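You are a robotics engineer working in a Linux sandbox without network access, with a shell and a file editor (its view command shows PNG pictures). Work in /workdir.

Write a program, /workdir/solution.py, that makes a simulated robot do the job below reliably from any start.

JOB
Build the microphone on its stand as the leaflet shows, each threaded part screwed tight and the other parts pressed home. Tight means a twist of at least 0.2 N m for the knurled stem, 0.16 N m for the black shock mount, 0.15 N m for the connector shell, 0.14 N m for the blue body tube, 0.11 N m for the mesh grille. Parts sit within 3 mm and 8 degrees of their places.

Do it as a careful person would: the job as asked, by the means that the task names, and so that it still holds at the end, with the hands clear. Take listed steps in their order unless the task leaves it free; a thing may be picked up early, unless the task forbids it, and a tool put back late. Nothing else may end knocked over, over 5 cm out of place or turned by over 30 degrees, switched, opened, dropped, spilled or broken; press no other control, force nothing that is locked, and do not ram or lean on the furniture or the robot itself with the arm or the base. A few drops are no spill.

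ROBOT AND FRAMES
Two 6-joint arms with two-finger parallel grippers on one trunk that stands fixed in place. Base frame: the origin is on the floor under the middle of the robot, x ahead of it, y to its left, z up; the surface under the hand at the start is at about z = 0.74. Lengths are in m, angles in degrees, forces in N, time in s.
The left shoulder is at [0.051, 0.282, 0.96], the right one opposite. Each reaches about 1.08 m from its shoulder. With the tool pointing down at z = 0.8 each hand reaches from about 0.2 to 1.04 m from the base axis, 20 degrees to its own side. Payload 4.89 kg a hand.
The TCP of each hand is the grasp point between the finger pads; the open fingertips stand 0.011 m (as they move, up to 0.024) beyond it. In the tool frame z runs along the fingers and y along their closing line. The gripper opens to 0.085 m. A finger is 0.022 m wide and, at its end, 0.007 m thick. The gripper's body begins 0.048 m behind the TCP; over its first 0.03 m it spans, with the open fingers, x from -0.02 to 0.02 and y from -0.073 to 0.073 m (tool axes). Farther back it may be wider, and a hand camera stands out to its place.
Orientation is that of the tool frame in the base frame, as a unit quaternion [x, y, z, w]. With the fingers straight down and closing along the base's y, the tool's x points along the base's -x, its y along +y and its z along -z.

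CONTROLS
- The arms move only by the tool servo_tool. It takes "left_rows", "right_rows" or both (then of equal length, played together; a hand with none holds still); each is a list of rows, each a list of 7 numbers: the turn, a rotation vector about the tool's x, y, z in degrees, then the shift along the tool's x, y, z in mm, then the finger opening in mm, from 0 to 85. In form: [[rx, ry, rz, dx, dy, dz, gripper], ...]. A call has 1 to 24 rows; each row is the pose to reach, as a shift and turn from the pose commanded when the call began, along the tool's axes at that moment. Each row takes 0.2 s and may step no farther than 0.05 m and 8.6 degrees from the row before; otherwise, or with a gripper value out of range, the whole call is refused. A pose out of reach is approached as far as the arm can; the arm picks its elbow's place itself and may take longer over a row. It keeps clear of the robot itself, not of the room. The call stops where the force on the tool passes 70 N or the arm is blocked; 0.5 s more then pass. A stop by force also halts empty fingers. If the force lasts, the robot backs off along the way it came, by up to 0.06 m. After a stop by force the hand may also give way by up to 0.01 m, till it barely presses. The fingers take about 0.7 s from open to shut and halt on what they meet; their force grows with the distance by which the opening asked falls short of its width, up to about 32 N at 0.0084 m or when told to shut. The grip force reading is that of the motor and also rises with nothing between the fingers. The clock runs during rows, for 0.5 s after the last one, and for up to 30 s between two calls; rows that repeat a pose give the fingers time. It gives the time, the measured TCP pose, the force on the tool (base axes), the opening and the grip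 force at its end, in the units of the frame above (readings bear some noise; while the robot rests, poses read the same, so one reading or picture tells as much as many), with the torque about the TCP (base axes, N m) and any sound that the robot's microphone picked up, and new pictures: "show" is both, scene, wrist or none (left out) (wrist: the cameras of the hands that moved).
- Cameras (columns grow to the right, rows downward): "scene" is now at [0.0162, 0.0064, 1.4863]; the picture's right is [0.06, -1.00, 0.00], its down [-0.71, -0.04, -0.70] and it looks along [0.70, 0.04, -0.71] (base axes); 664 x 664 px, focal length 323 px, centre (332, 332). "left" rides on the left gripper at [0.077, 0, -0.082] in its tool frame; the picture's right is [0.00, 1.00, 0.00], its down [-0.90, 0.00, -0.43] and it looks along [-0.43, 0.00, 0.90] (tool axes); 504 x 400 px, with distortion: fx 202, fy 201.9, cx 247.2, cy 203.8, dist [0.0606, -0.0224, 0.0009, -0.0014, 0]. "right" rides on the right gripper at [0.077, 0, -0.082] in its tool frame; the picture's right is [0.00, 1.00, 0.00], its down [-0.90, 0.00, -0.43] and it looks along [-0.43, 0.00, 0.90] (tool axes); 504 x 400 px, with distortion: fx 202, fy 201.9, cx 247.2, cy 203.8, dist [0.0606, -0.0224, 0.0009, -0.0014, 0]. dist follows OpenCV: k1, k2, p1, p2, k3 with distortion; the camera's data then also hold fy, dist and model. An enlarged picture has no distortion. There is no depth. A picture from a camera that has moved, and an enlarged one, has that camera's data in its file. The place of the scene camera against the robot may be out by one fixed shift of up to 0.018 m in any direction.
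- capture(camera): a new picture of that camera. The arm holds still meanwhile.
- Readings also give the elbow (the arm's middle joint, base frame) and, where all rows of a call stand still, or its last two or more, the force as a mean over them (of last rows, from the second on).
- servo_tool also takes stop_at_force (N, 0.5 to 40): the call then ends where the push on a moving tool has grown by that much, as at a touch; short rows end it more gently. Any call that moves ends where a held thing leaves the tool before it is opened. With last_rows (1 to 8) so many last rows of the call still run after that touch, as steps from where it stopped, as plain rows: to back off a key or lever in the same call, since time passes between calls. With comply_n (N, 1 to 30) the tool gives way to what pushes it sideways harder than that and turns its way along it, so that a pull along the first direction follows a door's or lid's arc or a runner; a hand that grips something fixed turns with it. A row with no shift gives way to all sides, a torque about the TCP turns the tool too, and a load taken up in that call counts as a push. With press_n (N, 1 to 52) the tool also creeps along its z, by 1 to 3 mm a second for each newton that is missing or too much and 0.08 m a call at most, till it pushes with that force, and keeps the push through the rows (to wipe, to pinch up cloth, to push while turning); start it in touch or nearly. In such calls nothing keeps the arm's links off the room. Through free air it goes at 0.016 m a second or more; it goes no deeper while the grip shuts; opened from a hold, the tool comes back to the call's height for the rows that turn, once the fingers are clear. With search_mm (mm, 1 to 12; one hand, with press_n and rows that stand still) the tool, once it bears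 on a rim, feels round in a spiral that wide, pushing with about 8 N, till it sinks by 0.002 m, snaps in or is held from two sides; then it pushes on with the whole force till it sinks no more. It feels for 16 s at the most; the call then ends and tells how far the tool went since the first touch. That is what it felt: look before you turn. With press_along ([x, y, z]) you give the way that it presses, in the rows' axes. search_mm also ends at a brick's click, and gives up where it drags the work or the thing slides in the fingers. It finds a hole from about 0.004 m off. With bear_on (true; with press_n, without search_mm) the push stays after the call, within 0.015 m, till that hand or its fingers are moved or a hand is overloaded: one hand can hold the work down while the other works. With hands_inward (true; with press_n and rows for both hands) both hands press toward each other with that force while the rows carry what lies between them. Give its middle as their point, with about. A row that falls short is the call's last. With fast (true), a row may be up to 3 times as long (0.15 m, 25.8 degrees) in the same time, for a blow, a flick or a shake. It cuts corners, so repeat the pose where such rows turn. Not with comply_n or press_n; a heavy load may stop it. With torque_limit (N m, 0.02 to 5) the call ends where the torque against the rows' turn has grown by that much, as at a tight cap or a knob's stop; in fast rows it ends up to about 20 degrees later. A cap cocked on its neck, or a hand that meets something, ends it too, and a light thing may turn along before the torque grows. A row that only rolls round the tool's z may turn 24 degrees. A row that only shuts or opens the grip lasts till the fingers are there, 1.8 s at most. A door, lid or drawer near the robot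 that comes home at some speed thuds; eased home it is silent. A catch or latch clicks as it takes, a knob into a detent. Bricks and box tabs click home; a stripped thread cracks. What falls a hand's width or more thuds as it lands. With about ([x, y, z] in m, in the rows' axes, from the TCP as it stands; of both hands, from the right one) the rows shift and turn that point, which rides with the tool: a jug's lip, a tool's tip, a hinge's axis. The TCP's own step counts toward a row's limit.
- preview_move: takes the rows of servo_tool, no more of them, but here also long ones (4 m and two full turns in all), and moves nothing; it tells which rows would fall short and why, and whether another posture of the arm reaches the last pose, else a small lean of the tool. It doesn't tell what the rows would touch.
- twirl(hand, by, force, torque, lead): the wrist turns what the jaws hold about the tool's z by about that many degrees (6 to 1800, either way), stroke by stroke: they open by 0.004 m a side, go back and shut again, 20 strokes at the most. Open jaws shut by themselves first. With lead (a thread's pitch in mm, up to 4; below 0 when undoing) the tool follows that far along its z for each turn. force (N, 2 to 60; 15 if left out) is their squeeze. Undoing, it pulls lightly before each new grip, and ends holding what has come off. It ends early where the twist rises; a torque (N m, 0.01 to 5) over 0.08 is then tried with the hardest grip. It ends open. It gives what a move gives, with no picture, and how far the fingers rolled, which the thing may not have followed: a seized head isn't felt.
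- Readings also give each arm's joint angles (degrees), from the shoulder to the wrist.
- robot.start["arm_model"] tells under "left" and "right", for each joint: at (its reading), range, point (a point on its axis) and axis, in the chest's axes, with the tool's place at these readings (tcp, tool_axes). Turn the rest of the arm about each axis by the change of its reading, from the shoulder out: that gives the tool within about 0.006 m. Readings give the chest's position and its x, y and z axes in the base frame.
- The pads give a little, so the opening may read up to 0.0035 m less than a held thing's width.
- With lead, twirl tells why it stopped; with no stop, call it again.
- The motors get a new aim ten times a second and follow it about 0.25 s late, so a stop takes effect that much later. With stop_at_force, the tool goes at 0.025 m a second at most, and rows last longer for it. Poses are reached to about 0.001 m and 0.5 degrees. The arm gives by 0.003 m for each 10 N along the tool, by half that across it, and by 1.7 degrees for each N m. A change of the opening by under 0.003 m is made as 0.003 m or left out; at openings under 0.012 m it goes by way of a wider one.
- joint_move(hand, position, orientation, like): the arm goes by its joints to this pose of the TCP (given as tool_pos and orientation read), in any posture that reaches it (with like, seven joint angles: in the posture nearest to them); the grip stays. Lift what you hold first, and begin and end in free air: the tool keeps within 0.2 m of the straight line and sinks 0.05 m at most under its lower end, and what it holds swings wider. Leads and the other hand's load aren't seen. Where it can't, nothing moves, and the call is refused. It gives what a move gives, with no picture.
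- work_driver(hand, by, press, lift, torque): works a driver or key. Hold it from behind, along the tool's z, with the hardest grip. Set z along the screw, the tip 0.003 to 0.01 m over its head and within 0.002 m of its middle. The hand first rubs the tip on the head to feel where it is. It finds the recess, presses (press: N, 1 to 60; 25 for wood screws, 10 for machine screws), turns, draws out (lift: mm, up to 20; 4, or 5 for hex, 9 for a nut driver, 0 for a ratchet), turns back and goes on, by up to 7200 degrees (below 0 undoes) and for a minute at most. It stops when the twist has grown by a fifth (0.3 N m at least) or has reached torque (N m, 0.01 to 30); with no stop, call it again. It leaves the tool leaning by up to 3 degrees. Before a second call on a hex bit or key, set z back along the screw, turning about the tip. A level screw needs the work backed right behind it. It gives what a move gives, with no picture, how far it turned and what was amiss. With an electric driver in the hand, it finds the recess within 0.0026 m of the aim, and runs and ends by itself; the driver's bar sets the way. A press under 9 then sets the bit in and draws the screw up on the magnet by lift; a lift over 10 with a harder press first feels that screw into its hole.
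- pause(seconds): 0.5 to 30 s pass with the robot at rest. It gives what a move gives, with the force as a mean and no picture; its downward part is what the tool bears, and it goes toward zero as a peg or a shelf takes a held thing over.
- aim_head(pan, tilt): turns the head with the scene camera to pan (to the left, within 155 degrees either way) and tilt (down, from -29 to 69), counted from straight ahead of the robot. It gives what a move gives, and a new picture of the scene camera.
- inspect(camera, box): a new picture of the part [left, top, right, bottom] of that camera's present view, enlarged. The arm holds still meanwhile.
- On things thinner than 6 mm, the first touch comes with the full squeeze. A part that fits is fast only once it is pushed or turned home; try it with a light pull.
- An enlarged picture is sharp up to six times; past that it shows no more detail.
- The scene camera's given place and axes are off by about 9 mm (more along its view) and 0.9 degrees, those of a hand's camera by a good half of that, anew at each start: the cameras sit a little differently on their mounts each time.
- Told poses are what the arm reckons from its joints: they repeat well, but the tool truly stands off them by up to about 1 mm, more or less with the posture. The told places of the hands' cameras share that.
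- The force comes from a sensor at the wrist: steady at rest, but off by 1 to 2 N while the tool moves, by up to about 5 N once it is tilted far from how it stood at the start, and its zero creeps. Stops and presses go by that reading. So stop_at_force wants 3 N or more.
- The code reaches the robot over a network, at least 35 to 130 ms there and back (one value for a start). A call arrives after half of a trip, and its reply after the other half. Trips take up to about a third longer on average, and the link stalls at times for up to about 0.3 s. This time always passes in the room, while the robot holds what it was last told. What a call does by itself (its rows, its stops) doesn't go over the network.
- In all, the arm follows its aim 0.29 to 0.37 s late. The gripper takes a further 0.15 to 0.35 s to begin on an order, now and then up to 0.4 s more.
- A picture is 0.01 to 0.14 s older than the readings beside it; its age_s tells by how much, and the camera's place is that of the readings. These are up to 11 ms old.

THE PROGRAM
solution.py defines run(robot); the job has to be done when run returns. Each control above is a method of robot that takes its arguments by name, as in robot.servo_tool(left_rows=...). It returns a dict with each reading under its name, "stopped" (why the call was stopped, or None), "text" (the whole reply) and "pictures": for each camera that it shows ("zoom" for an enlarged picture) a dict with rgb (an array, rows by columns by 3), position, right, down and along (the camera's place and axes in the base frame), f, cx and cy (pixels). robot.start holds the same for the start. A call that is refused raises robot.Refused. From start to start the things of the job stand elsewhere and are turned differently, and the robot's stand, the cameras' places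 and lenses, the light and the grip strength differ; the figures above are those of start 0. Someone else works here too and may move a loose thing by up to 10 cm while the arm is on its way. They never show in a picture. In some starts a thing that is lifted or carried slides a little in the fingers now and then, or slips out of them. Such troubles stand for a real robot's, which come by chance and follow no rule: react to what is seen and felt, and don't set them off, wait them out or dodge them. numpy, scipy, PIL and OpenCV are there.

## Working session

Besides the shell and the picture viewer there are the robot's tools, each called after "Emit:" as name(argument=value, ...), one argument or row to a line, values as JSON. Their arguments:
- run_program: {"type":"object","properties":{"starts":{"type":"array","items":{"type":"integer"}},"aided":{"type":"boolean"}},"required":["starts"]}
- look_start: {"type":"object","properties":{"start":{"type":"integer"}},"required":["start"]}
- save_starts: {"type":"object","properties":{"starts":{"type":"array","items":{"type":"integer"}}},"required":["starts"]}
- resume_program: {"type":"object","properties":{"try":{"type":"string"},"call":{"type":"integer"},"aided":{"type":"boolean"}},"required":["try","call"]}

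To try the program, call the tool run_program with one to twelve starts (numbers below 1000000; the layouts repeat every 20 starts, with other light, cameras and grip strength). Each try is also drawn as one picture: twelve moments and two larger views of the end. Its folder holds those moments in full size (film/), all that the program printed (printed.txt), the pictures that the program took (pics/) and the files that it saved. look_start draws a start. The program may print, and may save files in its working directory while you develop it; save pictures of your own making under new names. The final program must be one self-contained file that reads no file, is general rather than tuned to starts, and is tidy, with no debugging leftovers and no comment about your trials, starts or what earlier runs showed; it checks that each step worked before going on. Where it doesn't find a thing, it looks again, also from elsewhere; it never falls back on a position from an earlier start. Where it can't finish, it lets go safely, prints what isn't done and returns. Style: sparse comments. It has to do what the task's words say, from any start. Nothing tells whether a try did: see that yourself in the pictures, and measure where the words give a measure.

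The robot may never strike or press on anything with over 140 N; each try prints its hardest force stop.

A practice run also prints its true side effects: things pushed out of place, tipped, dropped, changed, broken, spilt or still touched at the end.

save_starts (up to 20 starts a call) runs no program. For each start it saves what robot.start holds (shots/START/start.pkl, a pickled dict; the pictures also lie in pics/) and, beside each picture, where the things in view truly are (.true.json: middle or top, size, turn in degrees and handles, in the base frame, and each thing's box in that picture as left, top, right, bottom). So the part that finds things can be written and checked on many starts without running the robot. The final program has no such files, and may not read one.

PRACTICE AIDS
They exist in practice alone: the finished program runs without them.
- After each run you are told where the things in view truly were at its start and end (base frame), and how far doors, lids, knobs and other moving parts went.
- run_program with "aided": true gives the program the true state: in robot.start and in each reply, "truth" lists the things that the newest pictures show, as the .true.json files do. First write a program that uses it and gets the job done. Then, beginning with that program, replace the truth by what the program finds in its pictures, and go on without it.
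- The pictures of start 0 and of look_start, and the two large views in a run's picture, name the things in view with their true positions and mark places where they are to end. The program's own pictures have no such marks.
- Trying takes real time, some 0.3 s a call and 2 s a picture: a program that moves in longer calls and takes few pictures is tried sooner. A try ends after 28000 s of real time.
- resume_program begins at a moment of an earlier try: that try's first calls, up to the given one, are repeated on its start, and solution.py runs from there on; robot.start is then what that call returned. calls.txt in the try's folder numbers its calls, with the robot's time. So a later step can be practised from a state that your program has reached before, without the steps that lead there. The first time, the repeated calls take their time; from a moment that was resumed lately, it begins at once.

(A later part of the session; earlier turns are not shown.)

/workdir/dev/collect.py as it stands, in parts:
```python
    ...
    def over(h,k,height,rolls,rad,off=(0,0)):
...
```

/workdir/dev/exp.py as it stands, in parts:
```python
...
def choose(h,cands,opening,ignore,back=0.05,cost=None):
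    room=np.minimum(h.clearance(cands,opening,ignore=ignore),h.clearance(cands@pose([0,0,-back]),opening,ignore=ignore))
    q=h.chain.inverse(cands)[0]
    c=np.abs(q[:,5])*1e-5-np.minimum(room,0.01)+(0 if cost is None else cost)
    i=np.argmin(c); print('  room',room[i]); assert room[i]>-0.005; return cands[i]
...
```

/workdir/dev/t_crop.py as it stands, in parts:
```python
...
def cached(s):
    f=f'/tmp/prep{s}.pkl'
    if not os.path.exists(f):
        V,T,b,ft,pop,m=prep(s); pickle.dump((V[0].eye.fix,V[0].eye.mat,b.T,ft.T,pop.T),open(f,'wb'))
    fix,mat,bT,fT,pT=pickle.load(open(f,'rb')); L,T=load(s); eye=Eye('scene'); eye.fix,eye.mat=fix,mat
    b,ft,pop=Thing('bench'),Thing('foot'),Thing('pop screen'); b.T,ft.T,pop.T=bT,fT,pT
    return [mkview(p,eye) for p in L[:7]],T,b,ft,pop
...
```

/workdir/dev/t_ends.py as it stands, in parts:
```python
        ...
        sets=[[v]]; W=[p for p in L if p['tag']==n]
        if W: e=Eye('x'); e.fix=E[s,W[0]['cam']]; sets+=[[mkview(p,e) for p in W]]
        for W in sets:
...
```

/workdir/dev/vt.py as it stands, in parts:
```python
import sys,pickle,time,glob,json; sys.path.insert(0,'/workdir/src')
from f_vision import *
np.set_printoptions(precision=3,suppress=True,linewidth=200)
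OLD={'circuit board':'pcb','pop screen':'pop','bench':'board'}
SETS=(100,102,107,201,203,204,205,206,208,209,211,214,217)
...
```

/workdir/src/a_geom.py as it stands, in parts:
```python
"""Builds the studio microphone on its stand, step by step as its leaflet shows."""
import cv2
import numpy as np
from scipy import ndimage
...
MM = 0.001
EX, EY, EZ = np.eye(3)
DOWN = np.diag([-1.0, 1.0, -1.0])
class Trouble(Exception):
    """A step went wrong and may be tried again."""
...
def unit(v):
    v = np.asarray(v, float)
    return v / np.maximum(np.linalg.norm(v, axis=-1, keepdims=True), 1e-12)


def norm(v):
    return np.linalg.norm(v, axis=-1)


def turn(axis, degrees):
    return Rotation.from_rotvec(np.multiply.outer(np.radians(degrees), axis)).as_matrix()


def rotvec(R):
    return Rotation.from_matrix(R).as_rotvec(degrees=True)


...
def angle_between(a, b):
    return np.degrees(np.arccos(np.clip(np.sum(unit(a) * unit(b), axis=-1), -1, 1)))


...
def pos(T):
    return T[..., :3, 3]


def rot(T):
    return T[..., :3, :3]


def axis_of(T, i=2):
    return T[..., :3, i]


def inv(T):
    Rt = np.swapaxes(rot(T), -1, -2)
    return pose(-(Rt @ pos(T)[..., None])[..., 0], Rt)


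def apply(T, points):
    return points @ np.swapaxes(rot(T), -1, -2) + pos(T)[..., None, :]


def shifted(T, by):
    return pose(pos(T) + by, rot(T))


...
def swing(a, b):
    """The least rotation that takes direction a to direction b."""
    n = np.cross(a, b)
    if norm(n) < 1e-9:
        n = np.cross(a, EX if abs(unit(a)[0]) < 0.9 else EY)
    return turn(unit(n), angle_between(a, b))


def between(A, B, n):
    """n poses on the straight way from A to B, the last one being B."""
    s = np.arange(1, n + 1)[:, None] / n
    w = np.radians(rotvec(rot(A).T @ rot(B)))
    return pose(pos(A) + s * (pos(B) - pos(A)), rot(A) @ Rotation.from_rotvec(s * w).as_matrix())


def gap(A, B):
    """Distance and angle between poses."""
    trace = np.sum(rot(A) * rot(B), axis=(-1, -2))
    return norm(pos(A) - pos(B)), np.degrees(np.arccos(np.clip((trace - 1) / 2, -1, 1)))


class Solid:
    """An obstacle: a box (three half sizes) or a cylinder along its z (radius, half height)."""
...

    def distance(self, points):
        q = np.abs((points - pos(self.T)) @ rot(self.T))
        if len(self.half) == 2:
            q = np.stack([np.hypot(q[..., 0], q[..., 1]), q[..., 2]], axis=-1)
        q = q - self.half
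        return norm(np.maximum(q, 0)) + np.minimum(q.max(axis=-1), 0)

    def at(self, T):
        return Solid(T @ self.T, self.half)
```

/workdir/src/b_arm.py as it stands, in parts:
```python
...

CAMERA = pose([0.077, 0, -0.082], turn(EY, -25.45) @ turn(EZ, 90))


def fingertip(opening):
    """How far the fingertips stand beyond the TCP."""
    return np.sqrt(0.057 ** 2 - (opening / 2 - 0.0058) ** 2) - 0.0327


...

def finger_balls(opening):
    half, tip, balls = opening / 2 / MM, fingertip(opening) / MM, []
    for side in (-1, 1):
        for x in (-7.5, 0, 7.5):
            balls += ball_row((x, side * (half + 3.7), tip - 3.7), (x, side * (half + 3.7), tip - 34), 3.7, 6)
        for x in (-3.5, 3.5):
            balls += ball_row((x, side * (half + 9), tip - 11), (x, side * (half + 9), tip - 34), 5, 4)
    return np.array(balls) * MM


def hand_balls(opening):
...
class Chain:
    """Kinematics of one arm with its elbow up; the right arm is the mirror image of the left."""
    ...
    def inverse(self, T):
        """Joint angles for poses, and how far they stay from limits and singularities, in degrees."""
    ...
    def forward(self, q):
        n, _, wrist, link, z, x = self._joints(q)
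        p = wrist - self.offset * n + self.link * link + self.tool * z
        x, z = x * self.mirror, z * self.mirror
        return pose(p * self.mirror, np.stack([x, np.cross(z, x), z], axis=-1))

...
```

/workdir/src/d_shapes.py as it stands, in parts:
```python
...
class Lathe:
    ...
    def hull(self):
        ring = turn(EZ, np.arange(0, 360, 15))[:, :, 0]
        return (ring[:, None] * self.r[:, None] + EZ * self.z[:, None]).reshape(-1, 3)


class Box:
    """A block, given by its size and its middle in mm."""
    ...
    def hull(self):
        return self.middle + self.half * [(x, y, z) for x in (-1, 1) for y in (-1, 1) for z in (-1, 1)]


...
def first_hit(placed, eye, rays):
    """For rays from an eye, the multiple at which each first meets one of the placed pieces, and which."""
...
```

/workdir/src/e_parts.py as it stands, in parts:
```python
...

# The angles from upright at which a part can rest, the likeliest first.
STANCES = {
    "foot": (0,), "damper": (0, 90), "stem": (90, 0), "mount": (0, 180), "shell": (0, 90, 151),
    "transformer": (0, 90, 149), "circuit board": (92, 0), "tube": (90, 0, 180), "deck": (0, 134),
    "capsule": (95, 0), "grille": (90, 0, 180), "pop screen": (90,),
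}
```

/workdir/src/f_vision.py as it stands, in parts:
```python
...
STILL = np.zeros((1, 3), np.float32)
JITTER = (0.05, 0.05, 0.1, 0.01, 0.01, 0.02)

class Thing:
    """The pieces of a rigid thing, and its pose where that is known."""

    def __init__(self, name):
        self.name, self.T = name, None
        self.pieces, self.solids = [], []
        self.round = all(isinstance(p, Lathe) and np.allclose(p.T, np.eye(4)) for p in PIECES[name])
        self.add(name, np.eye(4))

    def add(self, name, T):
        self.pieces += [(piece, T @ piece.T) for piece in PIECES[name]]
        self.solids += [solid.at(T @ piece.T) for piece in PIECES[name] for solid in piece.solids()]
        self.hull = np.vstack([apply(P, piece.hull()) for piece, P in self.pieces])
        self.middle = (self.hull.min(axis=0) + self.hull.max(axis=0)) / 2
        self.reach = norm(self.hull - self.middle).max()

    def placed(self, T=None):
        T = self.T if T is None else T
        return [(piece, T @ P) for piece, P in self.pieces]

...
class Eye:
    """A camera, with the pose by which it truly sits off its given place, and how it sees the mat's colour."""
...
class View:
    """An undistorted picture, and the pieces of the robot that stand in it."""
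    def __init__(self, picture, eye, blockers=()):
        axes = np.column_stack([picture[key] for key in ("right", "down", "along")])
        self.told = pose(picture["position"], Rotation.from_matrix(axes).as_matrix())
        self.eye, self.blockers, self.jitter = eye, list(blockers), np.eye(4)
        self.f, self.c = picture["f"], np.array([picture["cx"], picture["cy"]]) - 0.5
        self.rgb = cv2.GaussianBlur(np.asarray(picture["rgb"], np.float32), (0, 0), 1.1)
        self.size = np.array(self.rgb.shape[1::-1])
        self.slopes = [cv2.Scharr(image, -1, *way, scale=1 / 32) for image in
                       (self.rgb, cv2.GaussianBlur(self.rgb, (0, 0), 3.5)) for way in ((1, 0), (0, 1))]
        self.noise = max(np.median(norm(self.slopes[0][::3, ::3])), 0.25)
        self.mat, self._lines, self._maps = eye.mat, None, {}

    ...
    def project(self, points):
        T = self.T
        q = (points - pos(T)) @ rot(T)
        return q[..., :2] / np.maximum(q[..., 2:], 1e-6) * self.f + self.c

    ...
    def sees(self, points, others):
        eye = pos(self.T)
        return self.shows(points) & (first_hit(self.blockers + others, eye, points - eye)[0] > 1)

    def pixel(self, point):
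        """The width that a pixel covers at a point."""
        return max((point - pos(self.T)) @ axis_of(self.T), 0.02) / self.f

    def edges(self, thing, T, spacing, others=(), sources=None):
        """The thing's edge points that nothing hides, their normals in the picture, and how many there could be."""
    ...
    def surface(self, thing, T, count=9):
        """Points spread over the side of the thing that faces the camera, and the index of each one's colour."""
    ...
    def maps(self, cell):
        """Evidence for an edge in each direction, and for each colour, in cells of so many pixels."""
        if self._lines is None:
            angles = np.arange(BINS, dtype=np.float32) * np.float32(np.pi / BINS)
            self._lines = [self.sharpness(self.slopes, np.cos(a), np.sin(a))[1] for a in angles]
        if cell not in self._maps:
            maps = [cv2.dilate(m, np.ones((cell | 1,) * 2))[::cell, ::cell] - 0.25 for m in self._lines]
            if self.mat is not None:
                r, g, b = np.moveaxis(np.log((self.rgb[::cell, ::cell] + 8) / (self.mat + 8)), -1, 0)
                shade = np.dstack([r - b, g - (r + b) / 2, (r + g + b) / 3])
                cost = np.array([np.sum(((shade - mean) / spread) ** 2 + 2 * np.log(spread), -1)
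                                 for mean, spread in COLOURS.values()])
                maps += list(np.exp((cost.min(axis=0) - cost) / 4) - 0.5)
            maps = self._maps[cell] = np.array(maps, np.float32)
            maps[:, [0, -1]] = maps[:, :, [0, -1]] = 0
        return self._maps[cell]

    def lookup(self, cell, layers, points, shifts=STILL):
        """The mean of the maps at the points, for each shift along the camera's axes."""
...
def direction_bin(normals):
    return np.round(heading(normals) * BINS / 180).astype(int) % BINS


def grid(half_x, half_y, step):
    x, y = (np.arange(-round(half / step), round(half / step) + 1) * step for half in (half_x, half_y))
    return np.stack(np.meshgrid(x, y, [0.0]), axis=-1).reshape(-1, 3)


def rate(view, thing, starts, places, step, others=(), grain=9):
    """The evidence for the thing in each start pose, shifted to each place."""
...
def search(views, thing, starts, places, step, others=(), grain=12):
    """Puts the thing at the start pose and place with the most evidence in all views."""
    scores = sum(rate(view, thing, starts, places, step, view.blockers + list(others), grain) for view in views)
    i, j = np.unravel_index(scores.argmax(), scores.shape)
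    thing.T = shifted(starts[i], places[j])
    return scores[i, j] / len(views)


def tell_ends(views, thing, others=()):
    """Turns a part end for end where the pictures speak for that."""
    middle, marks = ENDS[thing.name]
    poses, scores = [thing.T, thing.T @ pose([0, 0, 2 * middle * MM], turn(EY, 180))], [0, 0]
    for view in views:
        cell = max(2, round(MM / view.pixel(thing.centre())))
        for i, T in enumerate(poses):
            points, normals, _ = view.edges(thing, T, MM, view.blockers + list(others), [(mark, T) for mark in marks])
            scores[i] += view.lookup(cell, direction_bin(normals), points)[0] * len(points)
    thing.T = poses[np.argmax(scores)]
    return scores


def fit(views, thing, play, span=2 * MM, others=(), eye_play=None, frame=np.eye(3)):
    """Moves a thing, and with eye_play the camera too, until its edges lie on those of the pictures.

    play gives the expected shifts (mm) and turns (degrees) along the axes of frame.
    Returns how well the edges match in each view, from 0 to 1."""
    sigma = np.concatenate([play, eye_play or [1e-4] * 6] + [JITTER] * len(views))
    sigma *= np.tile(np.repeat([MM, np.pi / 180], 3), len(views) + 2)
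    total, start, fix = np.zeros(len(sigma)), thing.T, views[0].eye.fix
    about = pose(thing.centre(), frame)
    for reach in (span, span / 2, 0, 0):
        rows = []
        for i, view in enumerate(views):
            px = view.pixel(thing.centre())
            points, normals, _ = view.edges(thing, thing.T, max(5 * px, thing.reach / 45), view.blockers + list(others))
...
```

```bash
cd /workdir; mkdir -p old; cp -r src old/src1; sed -i "s#/workdir/src#/workdir/old/src1#" dev/exp.py; cd src; rm -rf __pycache__; mv d_shapes.py c_shapes.py; mv e_parts.py d_parts.py; mv f_vision.py e_vision.py; rm c_motion.py; sed -i '1{/^from .* import \*$/d}' b_arm.py c_shapes.py d_parts.py e_vision.py
cat > /workdir/build.py <<'EOF'
import glob,sys
text='\n\n'.join(open(f).read().strip('\n')+'\n' for f in sorted(glob.glob('/workdir/src/*.py')))
open('/workdir/dev/full.py','w').write(text)
if 'final' in sys.argv: open('/workdir/solution.py','w').write(text)
EOF
sed -i "s#sys.path.insert(0,'/workdir/src')#sys.path.insert(0,'/workdir/dev')#; s#from f_vision import \*#from full import *#" /workdir/dev/vt.py
cat > f_hand.py <<'EOF'
# ---------------------------------------------------------------- moving a hand

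SKIN = 3 * MM


class Hand:
    """One arm: its readings, the pose last commanded, what it holds, and moves that keep clear of the room."""

    def __init__(self, robot, name, world):
        self.robot, self.name, self.world, self.reply = robot, name, world, robot.start
        self.chain = Chain(robot.start["arm_model"][name], np.array(robot.start["chest position"]))
        self.home = pose(PARKED * self.chain.mirror, DOWN)
        self.eye = Eye(name)
        self.aim, self.opening = self.pose, min(self.width, WIDEST)
        self.held = self.hold = self.other = None

    def read(self, key):
        return np.array(self.reply[f"{self.name}_{key}"])

    @property
    def pose(self):
        return pose(self.read("tool_pos"), Rotation.from_quat(self.read("orientation")).as_matrix())

    @property
    def width(self):
        return float(self.read("width"))

    @property
    def load(self):
        if self.held is None:
            return np.zeros((0, 4))
        return np.column_stack([apply(self.hold, self.held.balls[:, :3]), self.held.balls[:, 3]])

    def clearance(self, T, opening=None, ignore=()):
        """For each pose the least distance to anything; below zero where it can't be taken."""
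        opening = self.opening if opening is None else opening
        q, slack = self.chain.inverse(T)
        room = np.minimum(slack * 0.01, self.world.height(apply(T, finger_corners(opening)), 0.7 * MM).min(axis=-1))
        solids, arm = self.world.solids(ignore), self.other.outline()
        for balls, margin in ((hand_balls(opening), 3 * MM), (None, 12 * MM),
                              (np.vstack([finger_balls(opening), self.load]), 0)):
            ok = np.flatnonzero(room > -0.01)
            if len(ok):
                centres, radii = self.chain.balls(q[ok]) if balls is None else (apply(T[ok], balls[:, :3]), balls[:, 3])
                room[ok] = np.minimum(room[ok], self._room(centres, radii + margin, solids, arm))
        return room

    def _room(self, centres, radii, solids, arm):
        room = self.world.height(centres, radii).min(axis=-1)
        low, high = centres.min(axis=1) - radii.max(), centres.max(axis=1) + radii.max()

        def near(point, reach):
            return np.flatnonzero(norm(np.maximum(0, np.maximum(low - point, point - high))) < reach + 0.02)

        for solid in solids:
            if len(k := near(pos(solid.T), norm(solid.half))):
                room[k] = np.minimum(room[k], (solid.distance(centres[k]) - radii - SKIN).min(axis=-1))
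        for ball in arm:
            if len(k := near(ball[:3], ball[3] + 0.01)):
                room[k] = np.minimum(room[k], (norm(centres[k] - ball[:3]) - radii - ball[3] - 0.01).min(axis=-1))
        return np.minimum(room, 0.02)

    def outline(self):
        """Balls that cover this arm as it stands."""
        centres, radii = self.chain.balls(self.chain.inverse(self.aim)[0])
        hand = np.vstack([HAND_OUTLINE, self.load])
        return np.column_stack([np.vstack([centres, apply(self.aim, hand[:, :3])]), np.append(radii, hand[:, 3])])

    def effort(self, T):
        """How far the joints have to turn to reach each pose, in half turns."""
        return np.abs(self.chain.inverse(T)[0] - self.chain.inverse(self.aim)[0]).max(axis=-1) / 180

    def _arc(self, A, B):
        qa, qb = self.chain.inverse(A)[0], self.chain.inverse(B)[0]
        n = int(max(np.abs(qb - qa).max() / 2.5, gap(A, B)[0] / 0.01)) + 1
        path = self.chain.forward(qa + (qb - qa) * np.arange(1, n + 1)[:, None] / n)
        path[-1] = B
        return path

    @staticmethod
    def _line(A, B):
        distance, angle = gap(A, B)
        return between(A, B, int(max(distance / 0.01, angle / 2.5)) + 1)

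    def _roll(self, A, B):
        """The straight way with the last joint turning the way round that keeps it off its limits."""
        arc = self._arc(A, B)
        return pose(pos(between(A, B, len(arc))), rot(arc))

    def _routes(self, A, B):
        yield [self._roll(A, B)]
        top = max(pos(A)[2], pos(B)[2])
        for rise in (0.0, 0.03, 0.06, 0.1, 0.15, 0.22, 0.3):
            for back_a, back_b in ((0, 0), (0.06, 0), (0, 0.06), (0.12, 0.12)):
                a, b = A @ pose([0, 0, -back_a]), B @ pose([0, 0, -back_b])
                a2, b2 = (shifted(T, EZ * max(0, top + rise - pos(T)[2])) for T in (a, b))
                yield [self._line(A, a), self._line(a, a2), self._roll(a2, b2), self._line(b2, b), self._line(b, B)]
        rng = np.random.default_rng(0)
        for _ in range(200):
            a, b = (shifted(T, rng.normal(0, 0.05, 3) + EZ * rng.uniform(0.02, 0.25)) for T in (A, B))
            via = pose((pos(a) + pos(b)) / 2 + rng.normal(0, 0.08, 3) + EZ * 0.1, turn(EZ, rng.uniform(-90, 90)) @ DOWN)
            yield [self._line(A, a), self._arc(a, via), self._arc(via, b), self._line(b, B)]

    def route(self, B):
        """The legs of a free way to B, or None."""
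        ends = np.stack([self.aim, B])
        rooms = self.clearance(ends)
        for legs in self._routes(*ends) if rooms[1] > -MM else ():
            path = np.concatenate(legs)
            wanted = np.full(len(path), 0.014)
            for T, room in zip(ends, rooms):
                distance, angle = gap(path, T)
                wanted = np.minimum(wanted, room - 1.5 * MM + 0.1 * (distance + angle * MM))
            jumps = np.abs(np.diff(self.chain.inverse(np.concatenate([ends[:1], path]))[0], axis=0))
            if jumps.max() < 25 and all(np.all(self.clearance(path[k]) >= wanted[k])
                                        for k in (slice(None, None, 5), slice(None))):
                return legs
        return None

    def travel(self, T):
        legs = self.route(T)
        if legs is None:
            raise Trouble(f"the {self.name} hand has no free way")
        stride = 3 if self.held else 4
        self.follow([P for leg in legs for P in leg[::-1][::stride][::-1]])

    def line(self, T, step=0.02):
        self.follow(between(self.aim, T, int(gap(self.aim, T)[0] / step) + 1))

    def follow(self, path):
        """Plays poses in free air, cut into steps that the controller accepts."""
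        steps, last = [], self.aim
        for T in path:
            distance, angle = gap(last, T)
            if distance > 1e-5 or angle > 0.01:
                steps += list(between(last, T, int(max(distance / 0.045, angle / 8.2)) + 1))
            last = T
        for i in range(0, len(steps), 20):
            if self.servo(steps[i:i + 20]):
                raise Trouble(f"the {self.name} hand was stopped: {self.reply['stopped']}")

    def servo(self, poses, **options):
        """One call of the controller; tells whether it was stopped."""
        local = inv(self.aim) @ np.array(poses)
        rows = np.column_stack([rotvec(rot(local)), pos(local) / MM, np.full(len(local), self.opening / MM)])
        self.reply = self.robot.servo_tool(**{f"{self.name}_rows": rows.tolist()}, **options)
        stopped = self.reply["stopped"]
        self.aim = self.pose if stopped or "press_n" in options else poses[-1]
        if self.held and stopped and "left the tool" in stopped:
            name, self.held = self.held.name, None
            raise Trouble(f"the {name} slipped out of the fingers")
        return bool(stopped)

    def rest(self, seconds=0.5):
        self.reply = self.robot.pause(seconds=seconds)

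    def settle(self, T):
        """Goes straight to a pose in free air, and takes out the drift between command and reading."""
        self.line(T, 0.01)
        self.rest()
        error = pos(self.pose) - pos(T)
        self.aim = pose(pos(T) + error * (0.5 if norm(error) < MM else 1), rot(self.pose))
        self.servo([T])

    def touch(self, way, step, force=4.0):
        """Shifts by a vector until the tool meets something, and tells whether it did."""
        start, count = self.aim, int(norm(way) / step) + 1
        path = between(start, shifted(start, way), count)
        for i in range(0, count, 24):
            if self.servo(path[i:i + 24], stop_at_force=force):
                if "commanded pose now lies on the row" in self.reply["stopped"]:
                    self.aim = shifted(start, unit(way) * ((pos(self.pose) - pos(start)) @ unit(way)))
                return True
        return False

    def feel(self, T, step, force=5.0):
        """Goes straight to a pose, and tells whether something in the way stopped it twice at one place."""
        last = None
        for _ in range(4):
            if not self.touch(pos(T) - pos(self.aim), step, force):
                return False
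            if last is not None and norm(pos(self.pose) - last) < 1.5 * MM:
                break
            last, step = pos(self.pose), min(step, MM)
        return True

    def press(self, force, rows=7):
        self.servo([self.aim] * rows, press_n=force, press_along=(-EZ @ rot(self.aim)).tolist())

    def grip(self, opening):
        self.opening = float(np.clip(opening, 0, WIDEST))
        self.servo([self.aim])

    def picture(self, point, radius):
        """An enlarged view of a ball round a point."""
        self.rest()
        tool, lens = self.pose, self.robot.start["pictures"][self.name]
        x, y, z = apply(inv(tool @ CAMERA @ self.eye.fix), point[None])[0]
        r2 = (x * x + y * y) / z ** 2
        middle = np.array([x, y]) / z * (1 + lens["dist"][0] * r2 + lens["dist"][1] * r2 ** 2) * lens["f"]
        size = np.array(lens["rgb"].shape[1::-1])
        half = np.clip(lens["f"] * radius / z * (1 + r2 / 2) / size[1], 1 / 12, 1 / 2) * size
        middle = np.clip(middle + [lens["cx"], lens["cy"]], half, size - half)
        self.reply = self.robot.inspect(camera=self.name, box=np.r_[middle - half, middle + half].astype(int).tolist())
        return View(self.reply["pictures"]["zoom"], self.eye, [(piece, tool) for piece in finger_pieces(self.width)])
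EOF
python - <<'EOF'
s=open('b_arm.py').read()
s=s.replace('''turn(EZ, 90))
''','''turn(EZ, 90))
WIDEST = 0.085
PARKED = np.array([0.38, 0.4, 1.33])
HAND_OUTLINE = np.array([(0, 0, 0, 30), (0, 40, -5, 28), (0, -40, -5, 28), (0, 45, -60, 42), (0, -45, -60, 42),
                         (0, 0, -105, 62), (0, 0, -170, 48), (82, 0, -101, 28)]) * MM
''',1)
s=s.replace('''def finger_balls(opening):''','''def finger_corners(opening):
    return np.array([(x, side * (opening / 2 + y), fingertip(opening))
                     for x in (-11 * MM, 11 * MM) for y in (0, 7.5 * MM) for side in (-1, 1)])


def finger_pieces(opening):
    half, tip = opening / 2 / MM, fingertip(opening) / MM
    return [Box("black", (26, 18, 70), (0, side * (half + 8), tip - 34)) for side in (-1, 1)]


def finger_balls(opening):''')
open('b_arm.py','w').write(s)
s=open('e_vision.py').read()
s=s.replace('''    def placed(self, T=None):''','''    def distance(self, points):
        """How far points, given in its own frame, lie outside the thing."""
        return np.min([solid.distance(points) for solid in self.solids], axis=0)

    @cached_property
    def balls(self):
        """Balls that cover the thing's surface."""
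        spans = [np.linspace(low, high, int((high - low) / 0.011) + 2)
                 for low, high in zip(self.hull.min(axis=0) + 2 * MM, self.hull.max(axis=0) - 2 * MM)]
        points = np.stack(np.meshgrid(*spans), axis=-1).reshape(-1, 3)
        points = points[np.abs(self.distance(points) + 3 * MM) < 7 * MM]
        return np.column_stack([points, np.full(len(points), 2.5 * MM)])

    def placed(self, T=None):''')
open('e_vision.py','w').write(s)
s=open('a_geom.py').read()
s=s.replace("import cv2\n","from collections import namedtuple\nfrom functools import cached_property\n\nimport cv2\n")
open('a_geom.py','w').write(s)
EOF
grep -n "stopped\|twirl" /workdir/runs/024*/printed.txt | cut -c1-420 | head -12; grep -h "commanded pose" /workdir/runs/0[12]*/printed.txt | sed 's/.*\[\(.\)\(stopped\|the\)/\2/' | cut -c1-330 | sed 's/[0-9.-]\+/N/g' | sort | uniq -c | sort -rn | head -8
```

```text
4: t=904.7 p=[0.584, -0.0018, 0.9384] F=[1.5, -2.2, 1.5] T=[0.2, 0.09, 0.01] w=0.0479 f=37.0 j6=11.9 ["stopped in row 17 (right hand): the force on the tool changed by as much as was asked; the commanded pose now lies on the row's line, as far along as the tool got"]
6:touch t=906.8 p=[0.5841, -0.0019, 0.9384] F=[1.1, -1.6, 1.4] T=[0.19, 0.08, 0.01] w=0.0479 f=36.7 j6=11.8 ["stopped in row 7 (right hand): the force on the tool changed by as much as was asked; the commanded pose now lies on the row's line, as far along as the tool got"]
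8:twirl t=959.6 p=[0.5846, -0.0017, 0.9372] F=[1.3, -0.7, 1.2] T=[0.09, 0.18, 0.0] w=0.0713 f=0.0 j6=11.8 ['fingers rolled: 720.0', 'strokes: 6']
11:twirl t=998.4 p=[0.5844, -0.0017, 0.937] F=[1.1, -0.9, 1.5] T=[0.14, 0.16, 0.0] w=0.0709 f=0.1 j6=27.0 ['fingers rolled: 350.0', 'strokes: 5', 'stopped: the twist at the wrist rose to the torque asked for']
15:lim 0.1 stopped=True dj=0.6 tz=-0.15 yaw=-17.0 z=[0.853, 0.941] foot=-90.0 f=37.8 []
16:lim 0.15 stopped=True dj=0.5 tz=-0.15 yaw=-17.0 z=[0.853, 0.941] foot=-90.0 f=38.0 []
17:lim 0.2 stopped=True dj=0.8 tz=-0.05 yaw=-17.0 z=[0.853, 0.94] foot=-90.0 f=38.0 []
18:lim 0.25 stopped=True dj=1.4 tz=-0.04 yaw=-18.0 z=[0.853, 0.94] foot=-90.0 f=37.8 []
19:lim 0.3 stopped=True dj=1.1 tz=-0.03 yaw=-18.0 z=[0.853, 0.94] foot=-90.0 f=38.1 []
20:lim 0.4 stopped=True dj=1.5 tz=0.0 yaw=-18.0 z=[0.853, 0.941] foot=-90.0 f=37.7 []
21:lim 0.5 stopped=True dj=2.2 tz=-0.05 yaw=-18.0 z=[0.853, 0.94] foot=-90.0 f=37.8 []
22:lim 0.6 stopped=True dj=2.7 tz=-0.04 yaw=-18.0 z=[0.853, 0.94] foot=-90.0 f=37.8 []
      7 stopped in row N (right hand): the force on the tool changed by as much as was asked; the commanded pose now lies on the row's line, as far along as the tool got"]
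      6 stopped in row N (left hand): the force on the tool changed by as much as was asked; the commanded pose now lies on the row's line, as far along as the tool got"]
      3 the left tool went since the first touch: [N, N, N]', 'stopped in row N (left hand): it sank and bears again, or is held from two sides; the commanded pose is now the measured one']
      1 a_geomNTrouble: the right hand stopped in row N (right hand): the held thing left the tool; the commanded pose is now the measured one
```

```bash
cd /workdir/src; python - <<'EOF'
s=open('e_vision.py').read()
a=s.index('def tell_ends'); b=s.index('def fit(views')
s=s[:a]+'''def choose(views, thing, poses, marks, others=()):
    """Puts the thing at that one of the poses for which the given edges show best."""
    scores = np.zeros(len(poses))
    for view in views:
        cell = max(2, round(MM / view.pixel(thing.centre())))
        for i, T in enumerate(poses):
            points, normals, _ = view.edges(thing, T, MM, view.blockers + list(others), [(mark, T) for mark in marks])
            scores[i] += view.lookup(cell, direction_bin(normals), points)[0] * len(points)
    thing.T = poses[scores.argmax()]


'''+s[b:]
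s=s.replace("self.mat, self._lines, self._maps = eye.mat, None, {}","self._lines, self._maps = None, {}")
s=s.replace("        if cell not in self._maps:\n","        mat = self.eye.mat\n        if (key := (cell, mat is None)) not in self._maps:\n")
s=s.replace("            if self.mat is not None:\n                r, g, b","            if mat is not None:\n                r, g, b").replace("(self.mat + 8)","(mat + 8)")
s=s.replace("maps = self._maps[cell] = np","maps = self._maps[key] = np").replace("return self._maps[cell]","return self._maps[key]")
s=s.replace("        if self.mat is not None:\n","        if self.eye.mat is not None:\n")
s=s.replace('''        self.name, self.T = name, None
''','''        self.name, self.T, self.doubted = name, None, None
''')
s=s.replace('''    def __init__(self, name):
        self.name, self.fix, self.mat = name, np.eye(4), None''','''    def __init__(self):
        self.fix, self.mat = np.eye(4), None''')
s=s.replace("JITTER = (","FIXED = 1e-3\nJITTER = (")
s=s.replace("eye_play or [1e-4] * 6","eye_play or [FIXED] * 6")
open('e_vision.py','w').write(s)
s=open('f_hand.py').read(); s=s.replace("Eye(name)","Eye()"); open('f_hand.py','w').write(s)
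s=open('d_parts.py').read()
s=s.replace('''STANCES = {
    "foot": (0,), "damper": (0, 90), "stem": (90, 0), "mount": (0, 180), "shell": (0, 90, 151),
    "transformer": (0, 90, 149), "circuit board": (92, 0), "tube": (90, 0, 180), "deck": (0, 134),
    "capsule": (95, 0), "grille": (90, 0, 180), "pop screen": (90,),
}''','''STANCES = {
    "foot": (0,), "pop screen": (90,), "damper": (0, 90), "tube": (90, 0, 180), "transformer": (0, 90, 149),
    "deck": (0, 134), "shell": (0, 90, 151), "circuit board": (92, 0), "capsule": (95, 0), "mount": (0, 180),
    "grille": (90, 0, 180), "stem": (90, 0),
}''').replace("the likeliest first.","the likeliest first; the plainest parts come first.")
open('d_parts.py','w').write(s)
EOF
sed -i "s/Eye('scene')/Eye()/; s/Eye('x')/Eye()/; s/Eye(c)/Eye()/" ../dev/t_*.py
cat > g_world.py <<'EOF'
# ---------------------------------------------------------------- the bench and what lies on it

TRUNK = [Solid(pose([-0.05, 0, 0.4]), [0.27, 0.6, 0.4]), Solid(pose([-0.08, 0, 1.2]), [0.12, 0.4])]
SURROUNDINGS = [Solid(pose([0, 0.57, 0.5]), [2, 0.1, 1]), Solid(pose([1.17, 0, 0.5]), [0.1, 2, 1]),
                Solid(pose([-1.03, 0.1, 0]), [0.4, 0.4, 0.12])]
FLAT = [3, 3, FIXED, FIXED, FIXED, 5]
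STEP = 4 * MM


class World:
    """Keeps the pose of every thing, and finds it out with the cameras."""

    def __init__(self, robot):
        self.robot, self.scene = robot, Eye()
        self.things = {name: Thing(name) for name in STANCES}
        self.bench, self.stack = Thing("bench"), self.things["foot"]
        left, right = self.hands = [Hand(robot, name, self) for name in ("left", "right")]
        left.other, right.other = right, left

    def known(self, ignore=()):
        return [thing for thing in self.things.values() if thing.T is not None and thing not in ignore]

    def missing(self):
        return [thing for thing in self.things.values()
                if thing.T is None and all(hand.held is not thing for hand in self.hands)]

    def placed(self, *ignore):
        return self.bench.placed()[1:] + [piece for thing in self.known(ignore) for piece in thing.placed()]

    def solids(self, ignore=()):
        return (TRUNK + [solid.at(self.bench.T) for solid in SURROUNDINGS + self.bench.solids[1:]]
                + [solid.at(thing.T) for thing in self.known(ignore) for solid in thing.solids])

    def distance(self, points, ignore=()):
        return np.min([solid.distance(points) for solid in self.solids(ignore)], axis=0)

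    def height(self, points, radii=0.0):
        """How far balls stay above the board or the table."""
        local = np.abs((points - pos(self.bench.T)) @ rot(self.bench.T))
        beyond = np.maximum(local[..., 0] - BOARD_HALF[0], local[..., 1] - BOARD_HALF[1])
        return points[..., 2] - radii - np.where(beyond < radii + 4 * MM, BOARD, TABLE)

    def below(self, points):
        return points - np.multiply.outer(self.height(points), EZ)

    def use(self, hand):
        """Gets the other arm out of this one's way."""
        self.park(hand.other)
        return hand

    def park(self, hand):
        if gap(hand.aim, hand.home)[0] > 0.01:
            hand.travel(hand.home)

    def hands_for(self, point):
        return self.hands if point[1] > 0 else self.hands[::-1]

    def begin(self):
        for hand in self.hands:
            hand.follow([shifted(hand.aim, EZ * 0.06), hand.home])
        self.find_bench()
        tiles = self.tiles()
        self.find_all(tiles, self.places(), ("foot", "pop screen"))
        if self.stack.T is None:
            raise Trouble("the foot is not on the bench")
        wide = [self.calibrate(self.use(hand)) for hand in self.hands]
        for span in (0.04, 0.02, 0.008, 0.004):
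            fit(wide, self.bench, [20, 20, FIXED, FIXED, FIXED, 1.5], span, self.placed()[len(self.bench.pieces) - 1:])
        both = Thing("bench")
        both.T = self.bench.T
        both.add("foot", inv(self.bench.T) @ self.stack.T)
        for span, play in ((0.05, 12), (0.025, 8), (0.008, 5), (0.003, 3)):
            fit(tiles, both, [FIXED] * 6, span, eye_play=[play] * 3 + [play / 10] * 3)
        self.things["pop screen"].T = None
        self.find_rest(tiles)

    def find_bench(self):
        starts = pose([0, 0, BOARD], turn(EZ, np.arange(-114, -65, 2.0)))
        for pan in (None, 0, 20, -20):
            reply = self.robot.capture(camera="scene") if pan is None else self.robot.aim_head(pan=pan, tilt=50)
            view = View(reply["pictures"]["scene"], self.scene)
            if search([view], self.bench, starts, grid(0.35, 0.35, 0.008) + [0.7, 0, 0], 0.008, grain=40) > 0.25:
                for span in (0.015, 0.006):
                    fit([view], self.bench, [15, 15, FIXED, FIXED, FIXED, 2], span, eye_play=[0.1, 0.1, 8, 1, 1, 1])
                return self.learn_mat(view)
        raise Trouble("the work board is not in sight")

    def learn_mat(self, view):
        points = apply(self.bench.T, grid(*(BOARD_HALF - 0.04), 0.01))
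        u, v = view.project(points[view.sees(points, self.placed())]).astype(int).T
        view.eye.mat = np.median(view.rgb[v, u], axis=0)

    def calibrate(self, hand):
        """Learns from views of the foot how a hand's camera truly sits; returns a wide view of the bench."""
        foot, others = self.stack, self.placed(self.stack)
        views = self.look(hand, foot.centre(), 0.135, 4, 0.11, foot) + self.look(hand, foot.centre(), 0.12, 2, 0.22, foot)
        hand.eye.fix, start, places = np.eye(4), foot.T, []
        for view in views[:4]:
            search([view], foot, start[None], grid(0.06, 0.06, STEP), STEP, others, grain=20)
            places.append(pos(foot.T))
        foot.T = pose(np.mean(places, axis=0), rot(start))
        for span in (0.016, 0.008, 0.003, 0.002, 0.001):
            if span == 0.002:
                self.find_socket(views)
            match = fit(views, foot, [8, 8, FIXED, FIXED, FIXED, 2], span, others, eye_play=[4, 4, 5, 0.6, 0.6, 0.6])
        if np.median(match) < 0.3:
            raise Trouble(f"the {hand.name} camera doesn't make out the foot")
        wide = hand.picture(foot.centre(), 1.0)
        self.learn_mat(wide)
        return wide

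    def find_socket(self, views):
        poses = self.stack.T @ pose(R=turn(EZ, np.arange(0, 360, 2.0)))
        choose(views, self.stack, poses, PIECES["foot"][2:], self.placed(self.stack))

    def places(self):
        return self.below(apply(self.bench.T, grid(0.48, 0.285, STEP)))

    def tiles(self):
        """Enlarged views from the head that together cover the bench."""
        for hand in self.hands:
            self.park(hand)
        whole, tiles = View(self.robot.capture(camera="scene")["pictures"]["scene"], self.scene), []
        for x in (-0.32, 0, 0.32):
            for y in (-0.17, 0.11):
                uv = whole.project(apply(self.bench.T, Box("mat", (420, 350, 60), (x / MM, y / MM, 30)).hull()))
                middle, half = (uv.min(axis=0) + uv.max(axis=0)) / 2, max(np.ptp(uv, axis=0).max() / 2, 55)
                box = np.clip(np.r_[middle - half, middle + half], 0, np.tile(whole.size, 2)).astype(int)
                tiles.append(View(self.robot.inspect(camera="scene", box=box.tolist())["pictures"]["zoom"], self.scene))
        return tiles

    def survey(self):
        """Finds anew every thing that isn't held; what the head can't see is taken to be where it was."""
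        tiles = self.tiles()
        for thing in [thing for thing in self.known() if not self.still_there(tiles, thing)]:
            thing.T = None
        self.find_rest(tiles)

    def still_there(self, tiles, thing):
        view, others, T = facing_view(tiles, thing.centre()), self.placed(thing), thing.T
        if view.sees(view.surface(thing, T)[0], others).mean() < 0.4:
            return True
        search([view], thing, T[None], grid(0.006, 0.006, 2 * MM), 2 * MM, others)
        there = self.rating([view], thing, fit([view], thing, FLAT, 2 * MM, others)) > 0.85
        thing.T = T
        return there

    def find_rest(self, tiles):
        places = self.places()
        self.find_all(tiles, places, [thing.name for thing in self.missing()])
        for thing in self.known():
            if thing.doubted is not None and norm(thing.centre() - thing.doubted) < 0.015:
                thing.T = None
        self.sweep(places, ~np.any([self.shown(tile, places) for tile in tiles], axis=0))

    def shown(self, view, places):
        others = self.placed()
        return np.all([view.sees(places + way * 0.015, others) for way in EZ + [EX, -EX, EY, -EY]], axis=0)

    def sweep(self, places, unseen):
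        """Looks with the hands for what is still missing: first where nothing has looked yet, then all over."""
        local = apply(inv(self.bench.T), places)
        likely = np.where((np.abs(local[:, 0]) < BOARD_HALF[0]) & (local[:, 1] < 0.08), 1.0, 0.05)
        likely *= self.distance(places + EZ * 0.01) > 0.01
        for count in range(22):
            if not self.missing():
                return
            unseen |= count == 6
            weights = likely * unseen
            for thing in self.missing():
                if thing.doubted is not None:
                    weights = weights + 20 * (norm(places - thing.doubted) < 0.04)
                    thing.doubted = None
            density = ndimage.gaussian_filter(weights.reshape(-1, len(np.unique(local[:, 0].round(4)))), 0.03 / STEP)
            point = places[density.argmax()]
            unseen &= norm(places - point) > 0.03
            try:
                views = self.look(self.use(self.hands_for(point)[0]), point + EZ * 0.015, 0.13, 1, 0.15)
            except Trouble:
                continue
            self.find_all(views, places, [thing.name for thing in self.missing()])
            unseen &= ~self.shown(views[0], places)

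    def find_all(self, views, places, names):
        if "pop screen" in names:
            self.find_in_holder(views)
        for kinds in (slice(0, 1), slice(1, None)):
            for thing in self.missing():
                if thing.name in names and STANCES[thing.name][kinds]:
                    self.find(views, thing, STANCES[thing.name][kinds], places)

    def find_in_holder(self, views):
        pop = self.things["pop screen"]
        pop.T = self.bench.T @ pose([*HOLDER * MM, 2 * MM])
        view, others = facing_view(views, pop.centre()), self.placed(pop)
        search([view], pop, pop.T[None], grid(0.016, 0.016, 2 * MM), 2 * MM, others)
        if self.rating([view], pop, fit([view], pop, FLAT, 4 * MM, others)) < 0.6:
            pop.T = None

    def find(self, views, thing, tilts, places):
        """Searches the places for a thing, each in the view that shows it best."""
        others, starts = self.placed(), thing.stances(tilts, 12)
        lift = thing.centre(starts).mean(axis=0)
        places = places[self.distance(places + lift) > 0.35 * np.ptp(thing.hull, axis=0).min()]
        owners = np.abs([view.project(places + lift) / view.size - 0.5 for view in views]).max(axis=-1).argmin(axis=0)
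        scores = np.full(len(places), -1.0)
        for k, view in enumerate(views):
            own = np.flatnonzero(owners == k)
            own = own[np.isinf(first_hit(view.blockers + others, pos(view.T), places[own] + lift - pos(view.T))[0])]
            scores[own] = rate(view, thing, starts, places[own], STEP).max(axis=0)
        best, found = 0.88, None
        for _ in range(8):
            j = scores.argmax()
            if scores[j] < 0.15 or best > 1.3:
                break
            scores[norm(places - places[j]) < 0.012] = -1
            rating = self.locate([views[owners[j]]], thing, tilts, places[j], 0.006)
            if rating > best:
                best, found = rating, thing.T
        thing.T = found

    def locate(self, views, thing, tilts, place, half):
        """Fits a resting thing near a place; returns how well it fits."""
        others = self.placed(thing)
        search(views, thing, thing.stances(tilts, 6), place + grid(half, half, 2 * MM), 2 * MM, others)
        fit(views, thing, FLAT, 3 * MM, others)
        if thing.name in ENDS and abs(thing.tilt - 90) < 20:
            middle, marks = ENDS[thing.name]
            choose(views, thing, [thing.T, thing.T @ pose([0, 0, 2 * middle * MM], turn(EY, 180))], marks, others)
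        return self.rating(views, thing, fit(views, thing, FLAT, 1.5 * MM, others))

    def rating(self, views, thing, match):
        """About 0.5 by chance, and over 1 where the thing is plainly at its pose."""
        others = self.placed(thing)
        evidence = np.mean([view.evidence(thing, thing.T, max(2, round(MM / view.pixel(thing.centre()))),
                                          others=view.blockers + others, grain=16) for view in views])
        return evidence + min(np.mean(match), 1.5 * evidence)

    def look(self, hand, point, radius, count=2, distance=0.07, thing=None):
        """Views of a point from different sides, with the tool as upright and near as may be."""
        leans = [(0, EX)] + [(lean, turn(EZ, bearing)[0]) for lean in (20, 40) for bearing in range(0, 360, 45)]
        R = np.concatenate([turn(axis, lean) @ turn(EZ, np.arange(0, 360, 30.0)) @ DOWN for lean, axis in leans])
        aims = [(x, 0, distance + more) for x in (0, 0.06) for more in (0, 0.035, 0.08, 0.14)]
        poses = np.concatenate([pose(point - R @ aim, R) for aim in aims])
        costs = np.repeat([10 * x + 12 * (z - distance) for x, _, z in aims], len(R))
        costs = costs + angle_between(axis_of(poses), -EZ) / 15
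        eyes, others = pos(poses @ CAMERA), self.placed(thing)
        for offset in 0.3 * min(radius, 0.05) * np.array([EX, -EX, EY, -EY]):
            costs += first_hit(others, point + offset, eyes - point - offset)[0] < 1
        if thing is not None:
            costs += 4 * (first_hit(thing.placed(), point, eyes - point)[0] < 1) * (thing.distance(
                apply(inv(thing.T), point[None]))[0] > 0)
        views, best = [], np.argsort(costs)
        for _ in range(count):
            total = costs + 0.3 * hand.effort(poses)
            for view in views:
                total += 3 * np.exp(-(angle_between(eyes - point, pos(view.T) - point) / 32) ** 2)
            T = next((T for T in free_poses(hand, poses[np.argsort(total)], 0.012) if hand.route(T)), None)
            if T is None:
                raise Trouble(f"the {hand.name} hand has no place to look from")
            hand.travel(T)
            views.append(hand.picture(point, radius))
        return views

    def sight(self, hand, thing):
        """Measures a loose part from close by."""
        centre, tilt = thing.centre(), thing.tilt
        views = self.look(hand, centre, thing.reach + 0.02, 2, 0.05 + centre[2] - BOARD, thing)
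        stances = sorted(STANCES[thing.name], key=lambda stance: abs(stance - tilt))
        for tilts in (stances[:1], stances):
            rating = self.locate(views, thing, tilts, self.below(centre), 0.018)
            resting = thing.T
            for span in (6 * MM, 3 * MM, 1.5 * MM):
                match = fit(views, thing, [3, 3, 3, 6, 6, 3], span, self.placed(thing))
            leaning = self.rating(views, thing, match)
            if leaning < rating + 0.08 or angle_between(axis_of(resting), axis_of(thing.T)) < 3:
                thing.T = resting
            if max(rating, leaning) > 0.75:
                return
        thing.T, thing.doubted = None, centre
        raise Trouble(f"the {thing.name} is not where it was")


def facing_view(views, point):
    return min(views, key=lambda view: np.abs(view.project(point) / view.size - 0.5).max())


def free_poses(hand, poses, room):
    for i in range(0, len(poses), 100):
        yield from poses[i:i + 100][hand.clearance(poses[i:i + 100]) > room]
EOF
cat > h_plan.py <<'EOF'
# ---------------------------------------------------------------- choosing grasps and places

# The ways to hold a part: the line along which the fingers close (None: any way across its axis),
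# the width there, and the heights at which they may touch, in mm.
GRIPS = {
    "damper": [(None, 42, (4.6,))],
    "stem": [(None, 26, (14, 21)), (EZ, 38, (19,))],
    "mount": [(None, 55, (26,))],
    "shell": [(None, 48, (20,))],
    "transformer": [(None, 34, (9,))],
    "circuit board": [(EX, 30, (24, 34, 44)), (EY, 2, (43,)), (EZ, 49, (24.5,))],
    "tube": [(None, 47.8, (25, 40, 55, 70))],
    "deck": [(None, 22, (14,)), (None, 44, (7,))],
    "capsule": [(EX, 32, (26,)), (EY, 9, (26,)), (EZ, 42, (21,))],
    "grille": [(None, 50.3, (22, 36, 50, 62)), (EZ, 71.5, (35.75,))],
    "pop screen": [(EY, 11.6, (238,))],
}

# Where on the pad the part may lie: to the side and behind the fingertip in mm, and the cost of that.
PADS = [(0, 14, 0), (0, 8, 0.3), (0, 4, 0.8), (6, 5, 1), (-6, 5, 1), (8.5, 2.5, 1.6), (-8.5, 2.5, 1.6)]
APPROACH = 0.045
STEEPEST = 72

Grasp = namedtuple("Grasp", "T width opening cost")


def grasps(thing):
    """Batches of tool poses in the thing's frame that leave it untouched but for the pads, with their costs."""
    for line, width, heights in GRIPS[thing.name]:
        lines = turn(EZ, np.arange(0, 360, 15.0))[:, 0] if line is None else [line, -line]
        R = np.concatenate([swing(EY, y) @ turn(EY, np.arange(0, 360, 10.0)) for y in lines])
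        R = R[angle_between(R[:, :, 2] @ rot(thing.T).T, -EZ) < STEEPEST]
        for height in heights:
            for x, depth, cost in PADS:
                T = pose(EZ * height * MM - R @ [x * MM, 0, fingertip(width * MM) - depth * MM], R)
                balls = np.vstack([finger_balls((width + 3) * MM), hand_balls(width * MM)])
                free = (thing.distance(apply(T, balls[:, :3])) - balls[:, 3]).min(axis=-1) > 0.5 * MM
                slant = np.abs(axis_of(thing.T @ T[free], 1)[:, 2])
                yield T[free], width * MM, cost + 4 * slant + abs(height * MM - thing.middle[2]) / 0.03 + (line is EZ)


def passable(hand, poses, width, opening, ignore):
    """Which of the tool poses the hand can go to, grip at and rise from."""
    ok = np.arange(len(poses))
    for move, gape in ((poses, opening), (poses, width), (poses @ pose([0, 0, -APPROACH]), opening),
                       (poses @ pose([0, 0, -APPROACH / 2]), opening), (shifted(poses, EZ * 0.03), width)):
        if len(ok):
            ok = ok[hand.clearance(move[ok], gape, ignore) > 0]
    return ok


def feasible(hand, thing, batches, ignore=()):
    """The grasps that the hand can take the thing by, the best first."""
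    found = []
    for T, width, costs in batches:
        costs = costs + (angle_between(axis_of(thing.T @ T), -EZ) / 45) ** 2 + 0.2 * hand.effort(thing.T @ T)
        left = np.arange(len(T))
        for spare, dearer in ((0.012, 0), (0.006, 1)):
            opening = min(width + spare, WIDEST)
            ok = left[passable(hand, thing.T @ T[left], width, opening, (thing, *ignore))]
            found += [Grasp(T[i], width, opening, costs[i] + dearer) for i in ok]
            left = np.setdiff1d(left, ok)
    return sorted(found, key=lambda grasp: grasp.cost)


def free_spots(world, thing, count=6):
    """Places on the board with room for a hand all round, and near the thing."""
    spots = apply(world.bench.T, grid(*(BOARD_HALF - 0.045 - thing.reach / 2), 0.02))
    room = np.min([world.distance(spots + EZ * z, (thing,)) - radius
                   for z, radius in ((0.01, 0.045 + thing.reach / 2), (0.1, 0.1), (0.2, 0.14))], axis=0)
    costs = 25 * np.maximum(-room, 0) + norm(spots - thing.centre()) + 0.5 * norm(spots - pos(world.stack.T))
    costs[world.distance(spots + EZ * 0.01, (thing,)) < thing.reach + 0.008] = np.inf
    chosen = []
    while len(chosen) < count and np.isfinite(costs.min()):
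        chosen.append(spots[costs.argmin()])
        costs[norm(spots - chosen[-1]) < 0.06] = np.inf
    return chosen


def plan_move(hand, thing, tilt, options):
    """The best of the grasps with which the thing can be put down at a free spot, and the pose that it gets."""
    rests = thing.resting(tilt, np.arange(0, 360, 20))
    ranked = []
    for grasp in options:
        T = rests[0] @ grasp.T
        lean = angle_between(axis_of(T), -EZ)
        if lean < STEEPEST and apply(T, finger_corners(grasp.width))[:, 2].min() > 0.7 * MM:
            ranked.append((grasp.cost + (lean / 45) ** 2, grasp))
    ranked.sort(key=lambda entry: entry[0])
    goals = np.array([shifted(rest, spot) for spot in free_spots(hand.world, thing) for rest in rests])
    for _, grasp in ranked[:10] + ranked[10:130:4] if len(goals) else ():
        ok = passable(hand, goals @ grasp.T, grasp.width, min(grasp.width + 0.012, WIDEST), (thing,))
        if len(ok):
            turns = np.abs(hand.chain.inverse(goals[ok] @ grasp.T)[0] - hand.chain.inverse(thing.T @ grasp.T)[0])
            costs = ok // len(rests) * 0.3 + turns.max(axis=-1) / 180
            if tilt:
                costs += angle_between(axis_of(goals[ok]), hand.chain.base * hand.chain.mirror - pos(goals[ok])) / 60
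            return grasp, goals[ok[costs.argmin()]]
    return None
EOF
cd ..; python build.py
cat > dev/mock.py <<'EOF'
from vt import *
KEYS={'foot':'foot','damper':'damper','stem':'stem','mount':'mount','shell':'shell','transformer':'transformer','circuit board':'circuit','tube':'tube','deck':'deck','capsule':'gold','grille':'grille','pop screen':'pop','bench':'work board'}
def named(things): return {k:t for k,v in KEYS.items() for t in things if v in t['name']}
class Mock:
    def __init__(s,n): s.start=pickle.load(open(f'/workdir/shots/{n}/start.pkl','rb'))
def mock(n):
    W=World(Mock(n)); T={}
    for f in glob.glob(f'/workdir/shots/{n}/pics/*.true.json'): T.update(named(json.load(open(f))['things']))
    for s in SETS:
        if s%20==n: T={**{k:v for k,v in pickle.load(open(f'/workdir/data/{s}.pkl','rb'))[1].items() if v},**T}
    for k,o in OLD.items():
        if k not in T and o in T: T[k]=T[o]
    W.bench.T=pose([*T['bench']['centre'][:2],BOARD],turn(EZ,T['bench']['yaw']))
    for k,th in W.things.items():
        if k=='pop screen': th.T=W.bench.T@pose([*HOLDER*MM,.002]); continue
        if k not in T: print('  no truth',k); continue
        t=T[k]; tilt=STANCES[k][0]
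        yaw=t['yaw']+(90 if k in('stem','tube','grille') else 0)
        th.T=shifted(th.resting(tilt,[yaw])[0],[*t['centre'][:2],BOARD])
    for h in W.hands: h.aim=h.home
    return W,T
if __name__=='__main__':
  for n in map(int,sys.argv[1:]):
    W,T=mock(n); line=[]; t0=time.time()
    for k in 'damper,stem,mount,shell,transformer,circuit board,tube,deck,capsule,grille'.split(','):
        th=W.things[k]
        if th.T is None: continue
        res='NONE'
        for i,h in enumerate(W.hands_for(th.centre())):
            opts=feasible(h,th,grasps(th))
            if th.tilt<5 and any(angle_between(axis_of(g.T),-EZ)<1 for g in opts): res='top'; break
            p=plan_move(h,th,0,opts)
            if p: res='up%d/%d'%(angle_between(axis_of(th.T@p[0].T),-EZ),p[0].cost*10); break
            p=plan_move(h,th,STANCES[k][0],opts)
            if p: res='MOVE%d'%(p[0].cost*10); break
        if res!='top': line.append(k[:4]+' '+res+"'"*i)
        del W.things[k]; W.stack.add(k,pose([0,0,{'damper':20,'stem':30,'mount':58,'shell':73,'transformer':108,'circuit board':124,'tube':101,'deck':182,'capsule':202,'grille':181}[k]*MM]))
    print(n,' | '.join(line),'%.0fs'%(time.time()-t0),flush=True)
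EOF
cd dev; export OMP_NUM_THREADS=1 OPENBLAS_NUM_THREADS=1; timeout 500 python mock.py 0 1 2 > /tmp/a.txt 2>&1 & timeout 500 python mock.py 3 4 5 > /tmp/b.txt 2>&1; wait; cat /tmp/a.txt /tmp/b.txt
```

```text
0 stem up39/18 | circ up42/16 | tube up35/34 | deck up10/9 | caps MOVE19 | gril up30/13 12s
1 stem up30/14 | circ NONE' | tube up30/16 | deck up9/9 | caps MOVE30' | gril up39/8 14s
2 stem up40/17 | circ NONE' | tube MOVE2 | caps MOVE30 | gril up35/35 13s
3 stem up19/7 | circ up21/22 | tube up35/38 | deck up9/9 | caps MOVE10 | gril up56/47 11s
4 stem MOVE4 | circ up42/26 | tube up19/4 | caps MOVE30 | gril up56/47 11s
5 damp up19/18 | stem up49/23 | circ MOVE18 | tube up39/9 | caps up35/25 | gril up39/9 12s
```

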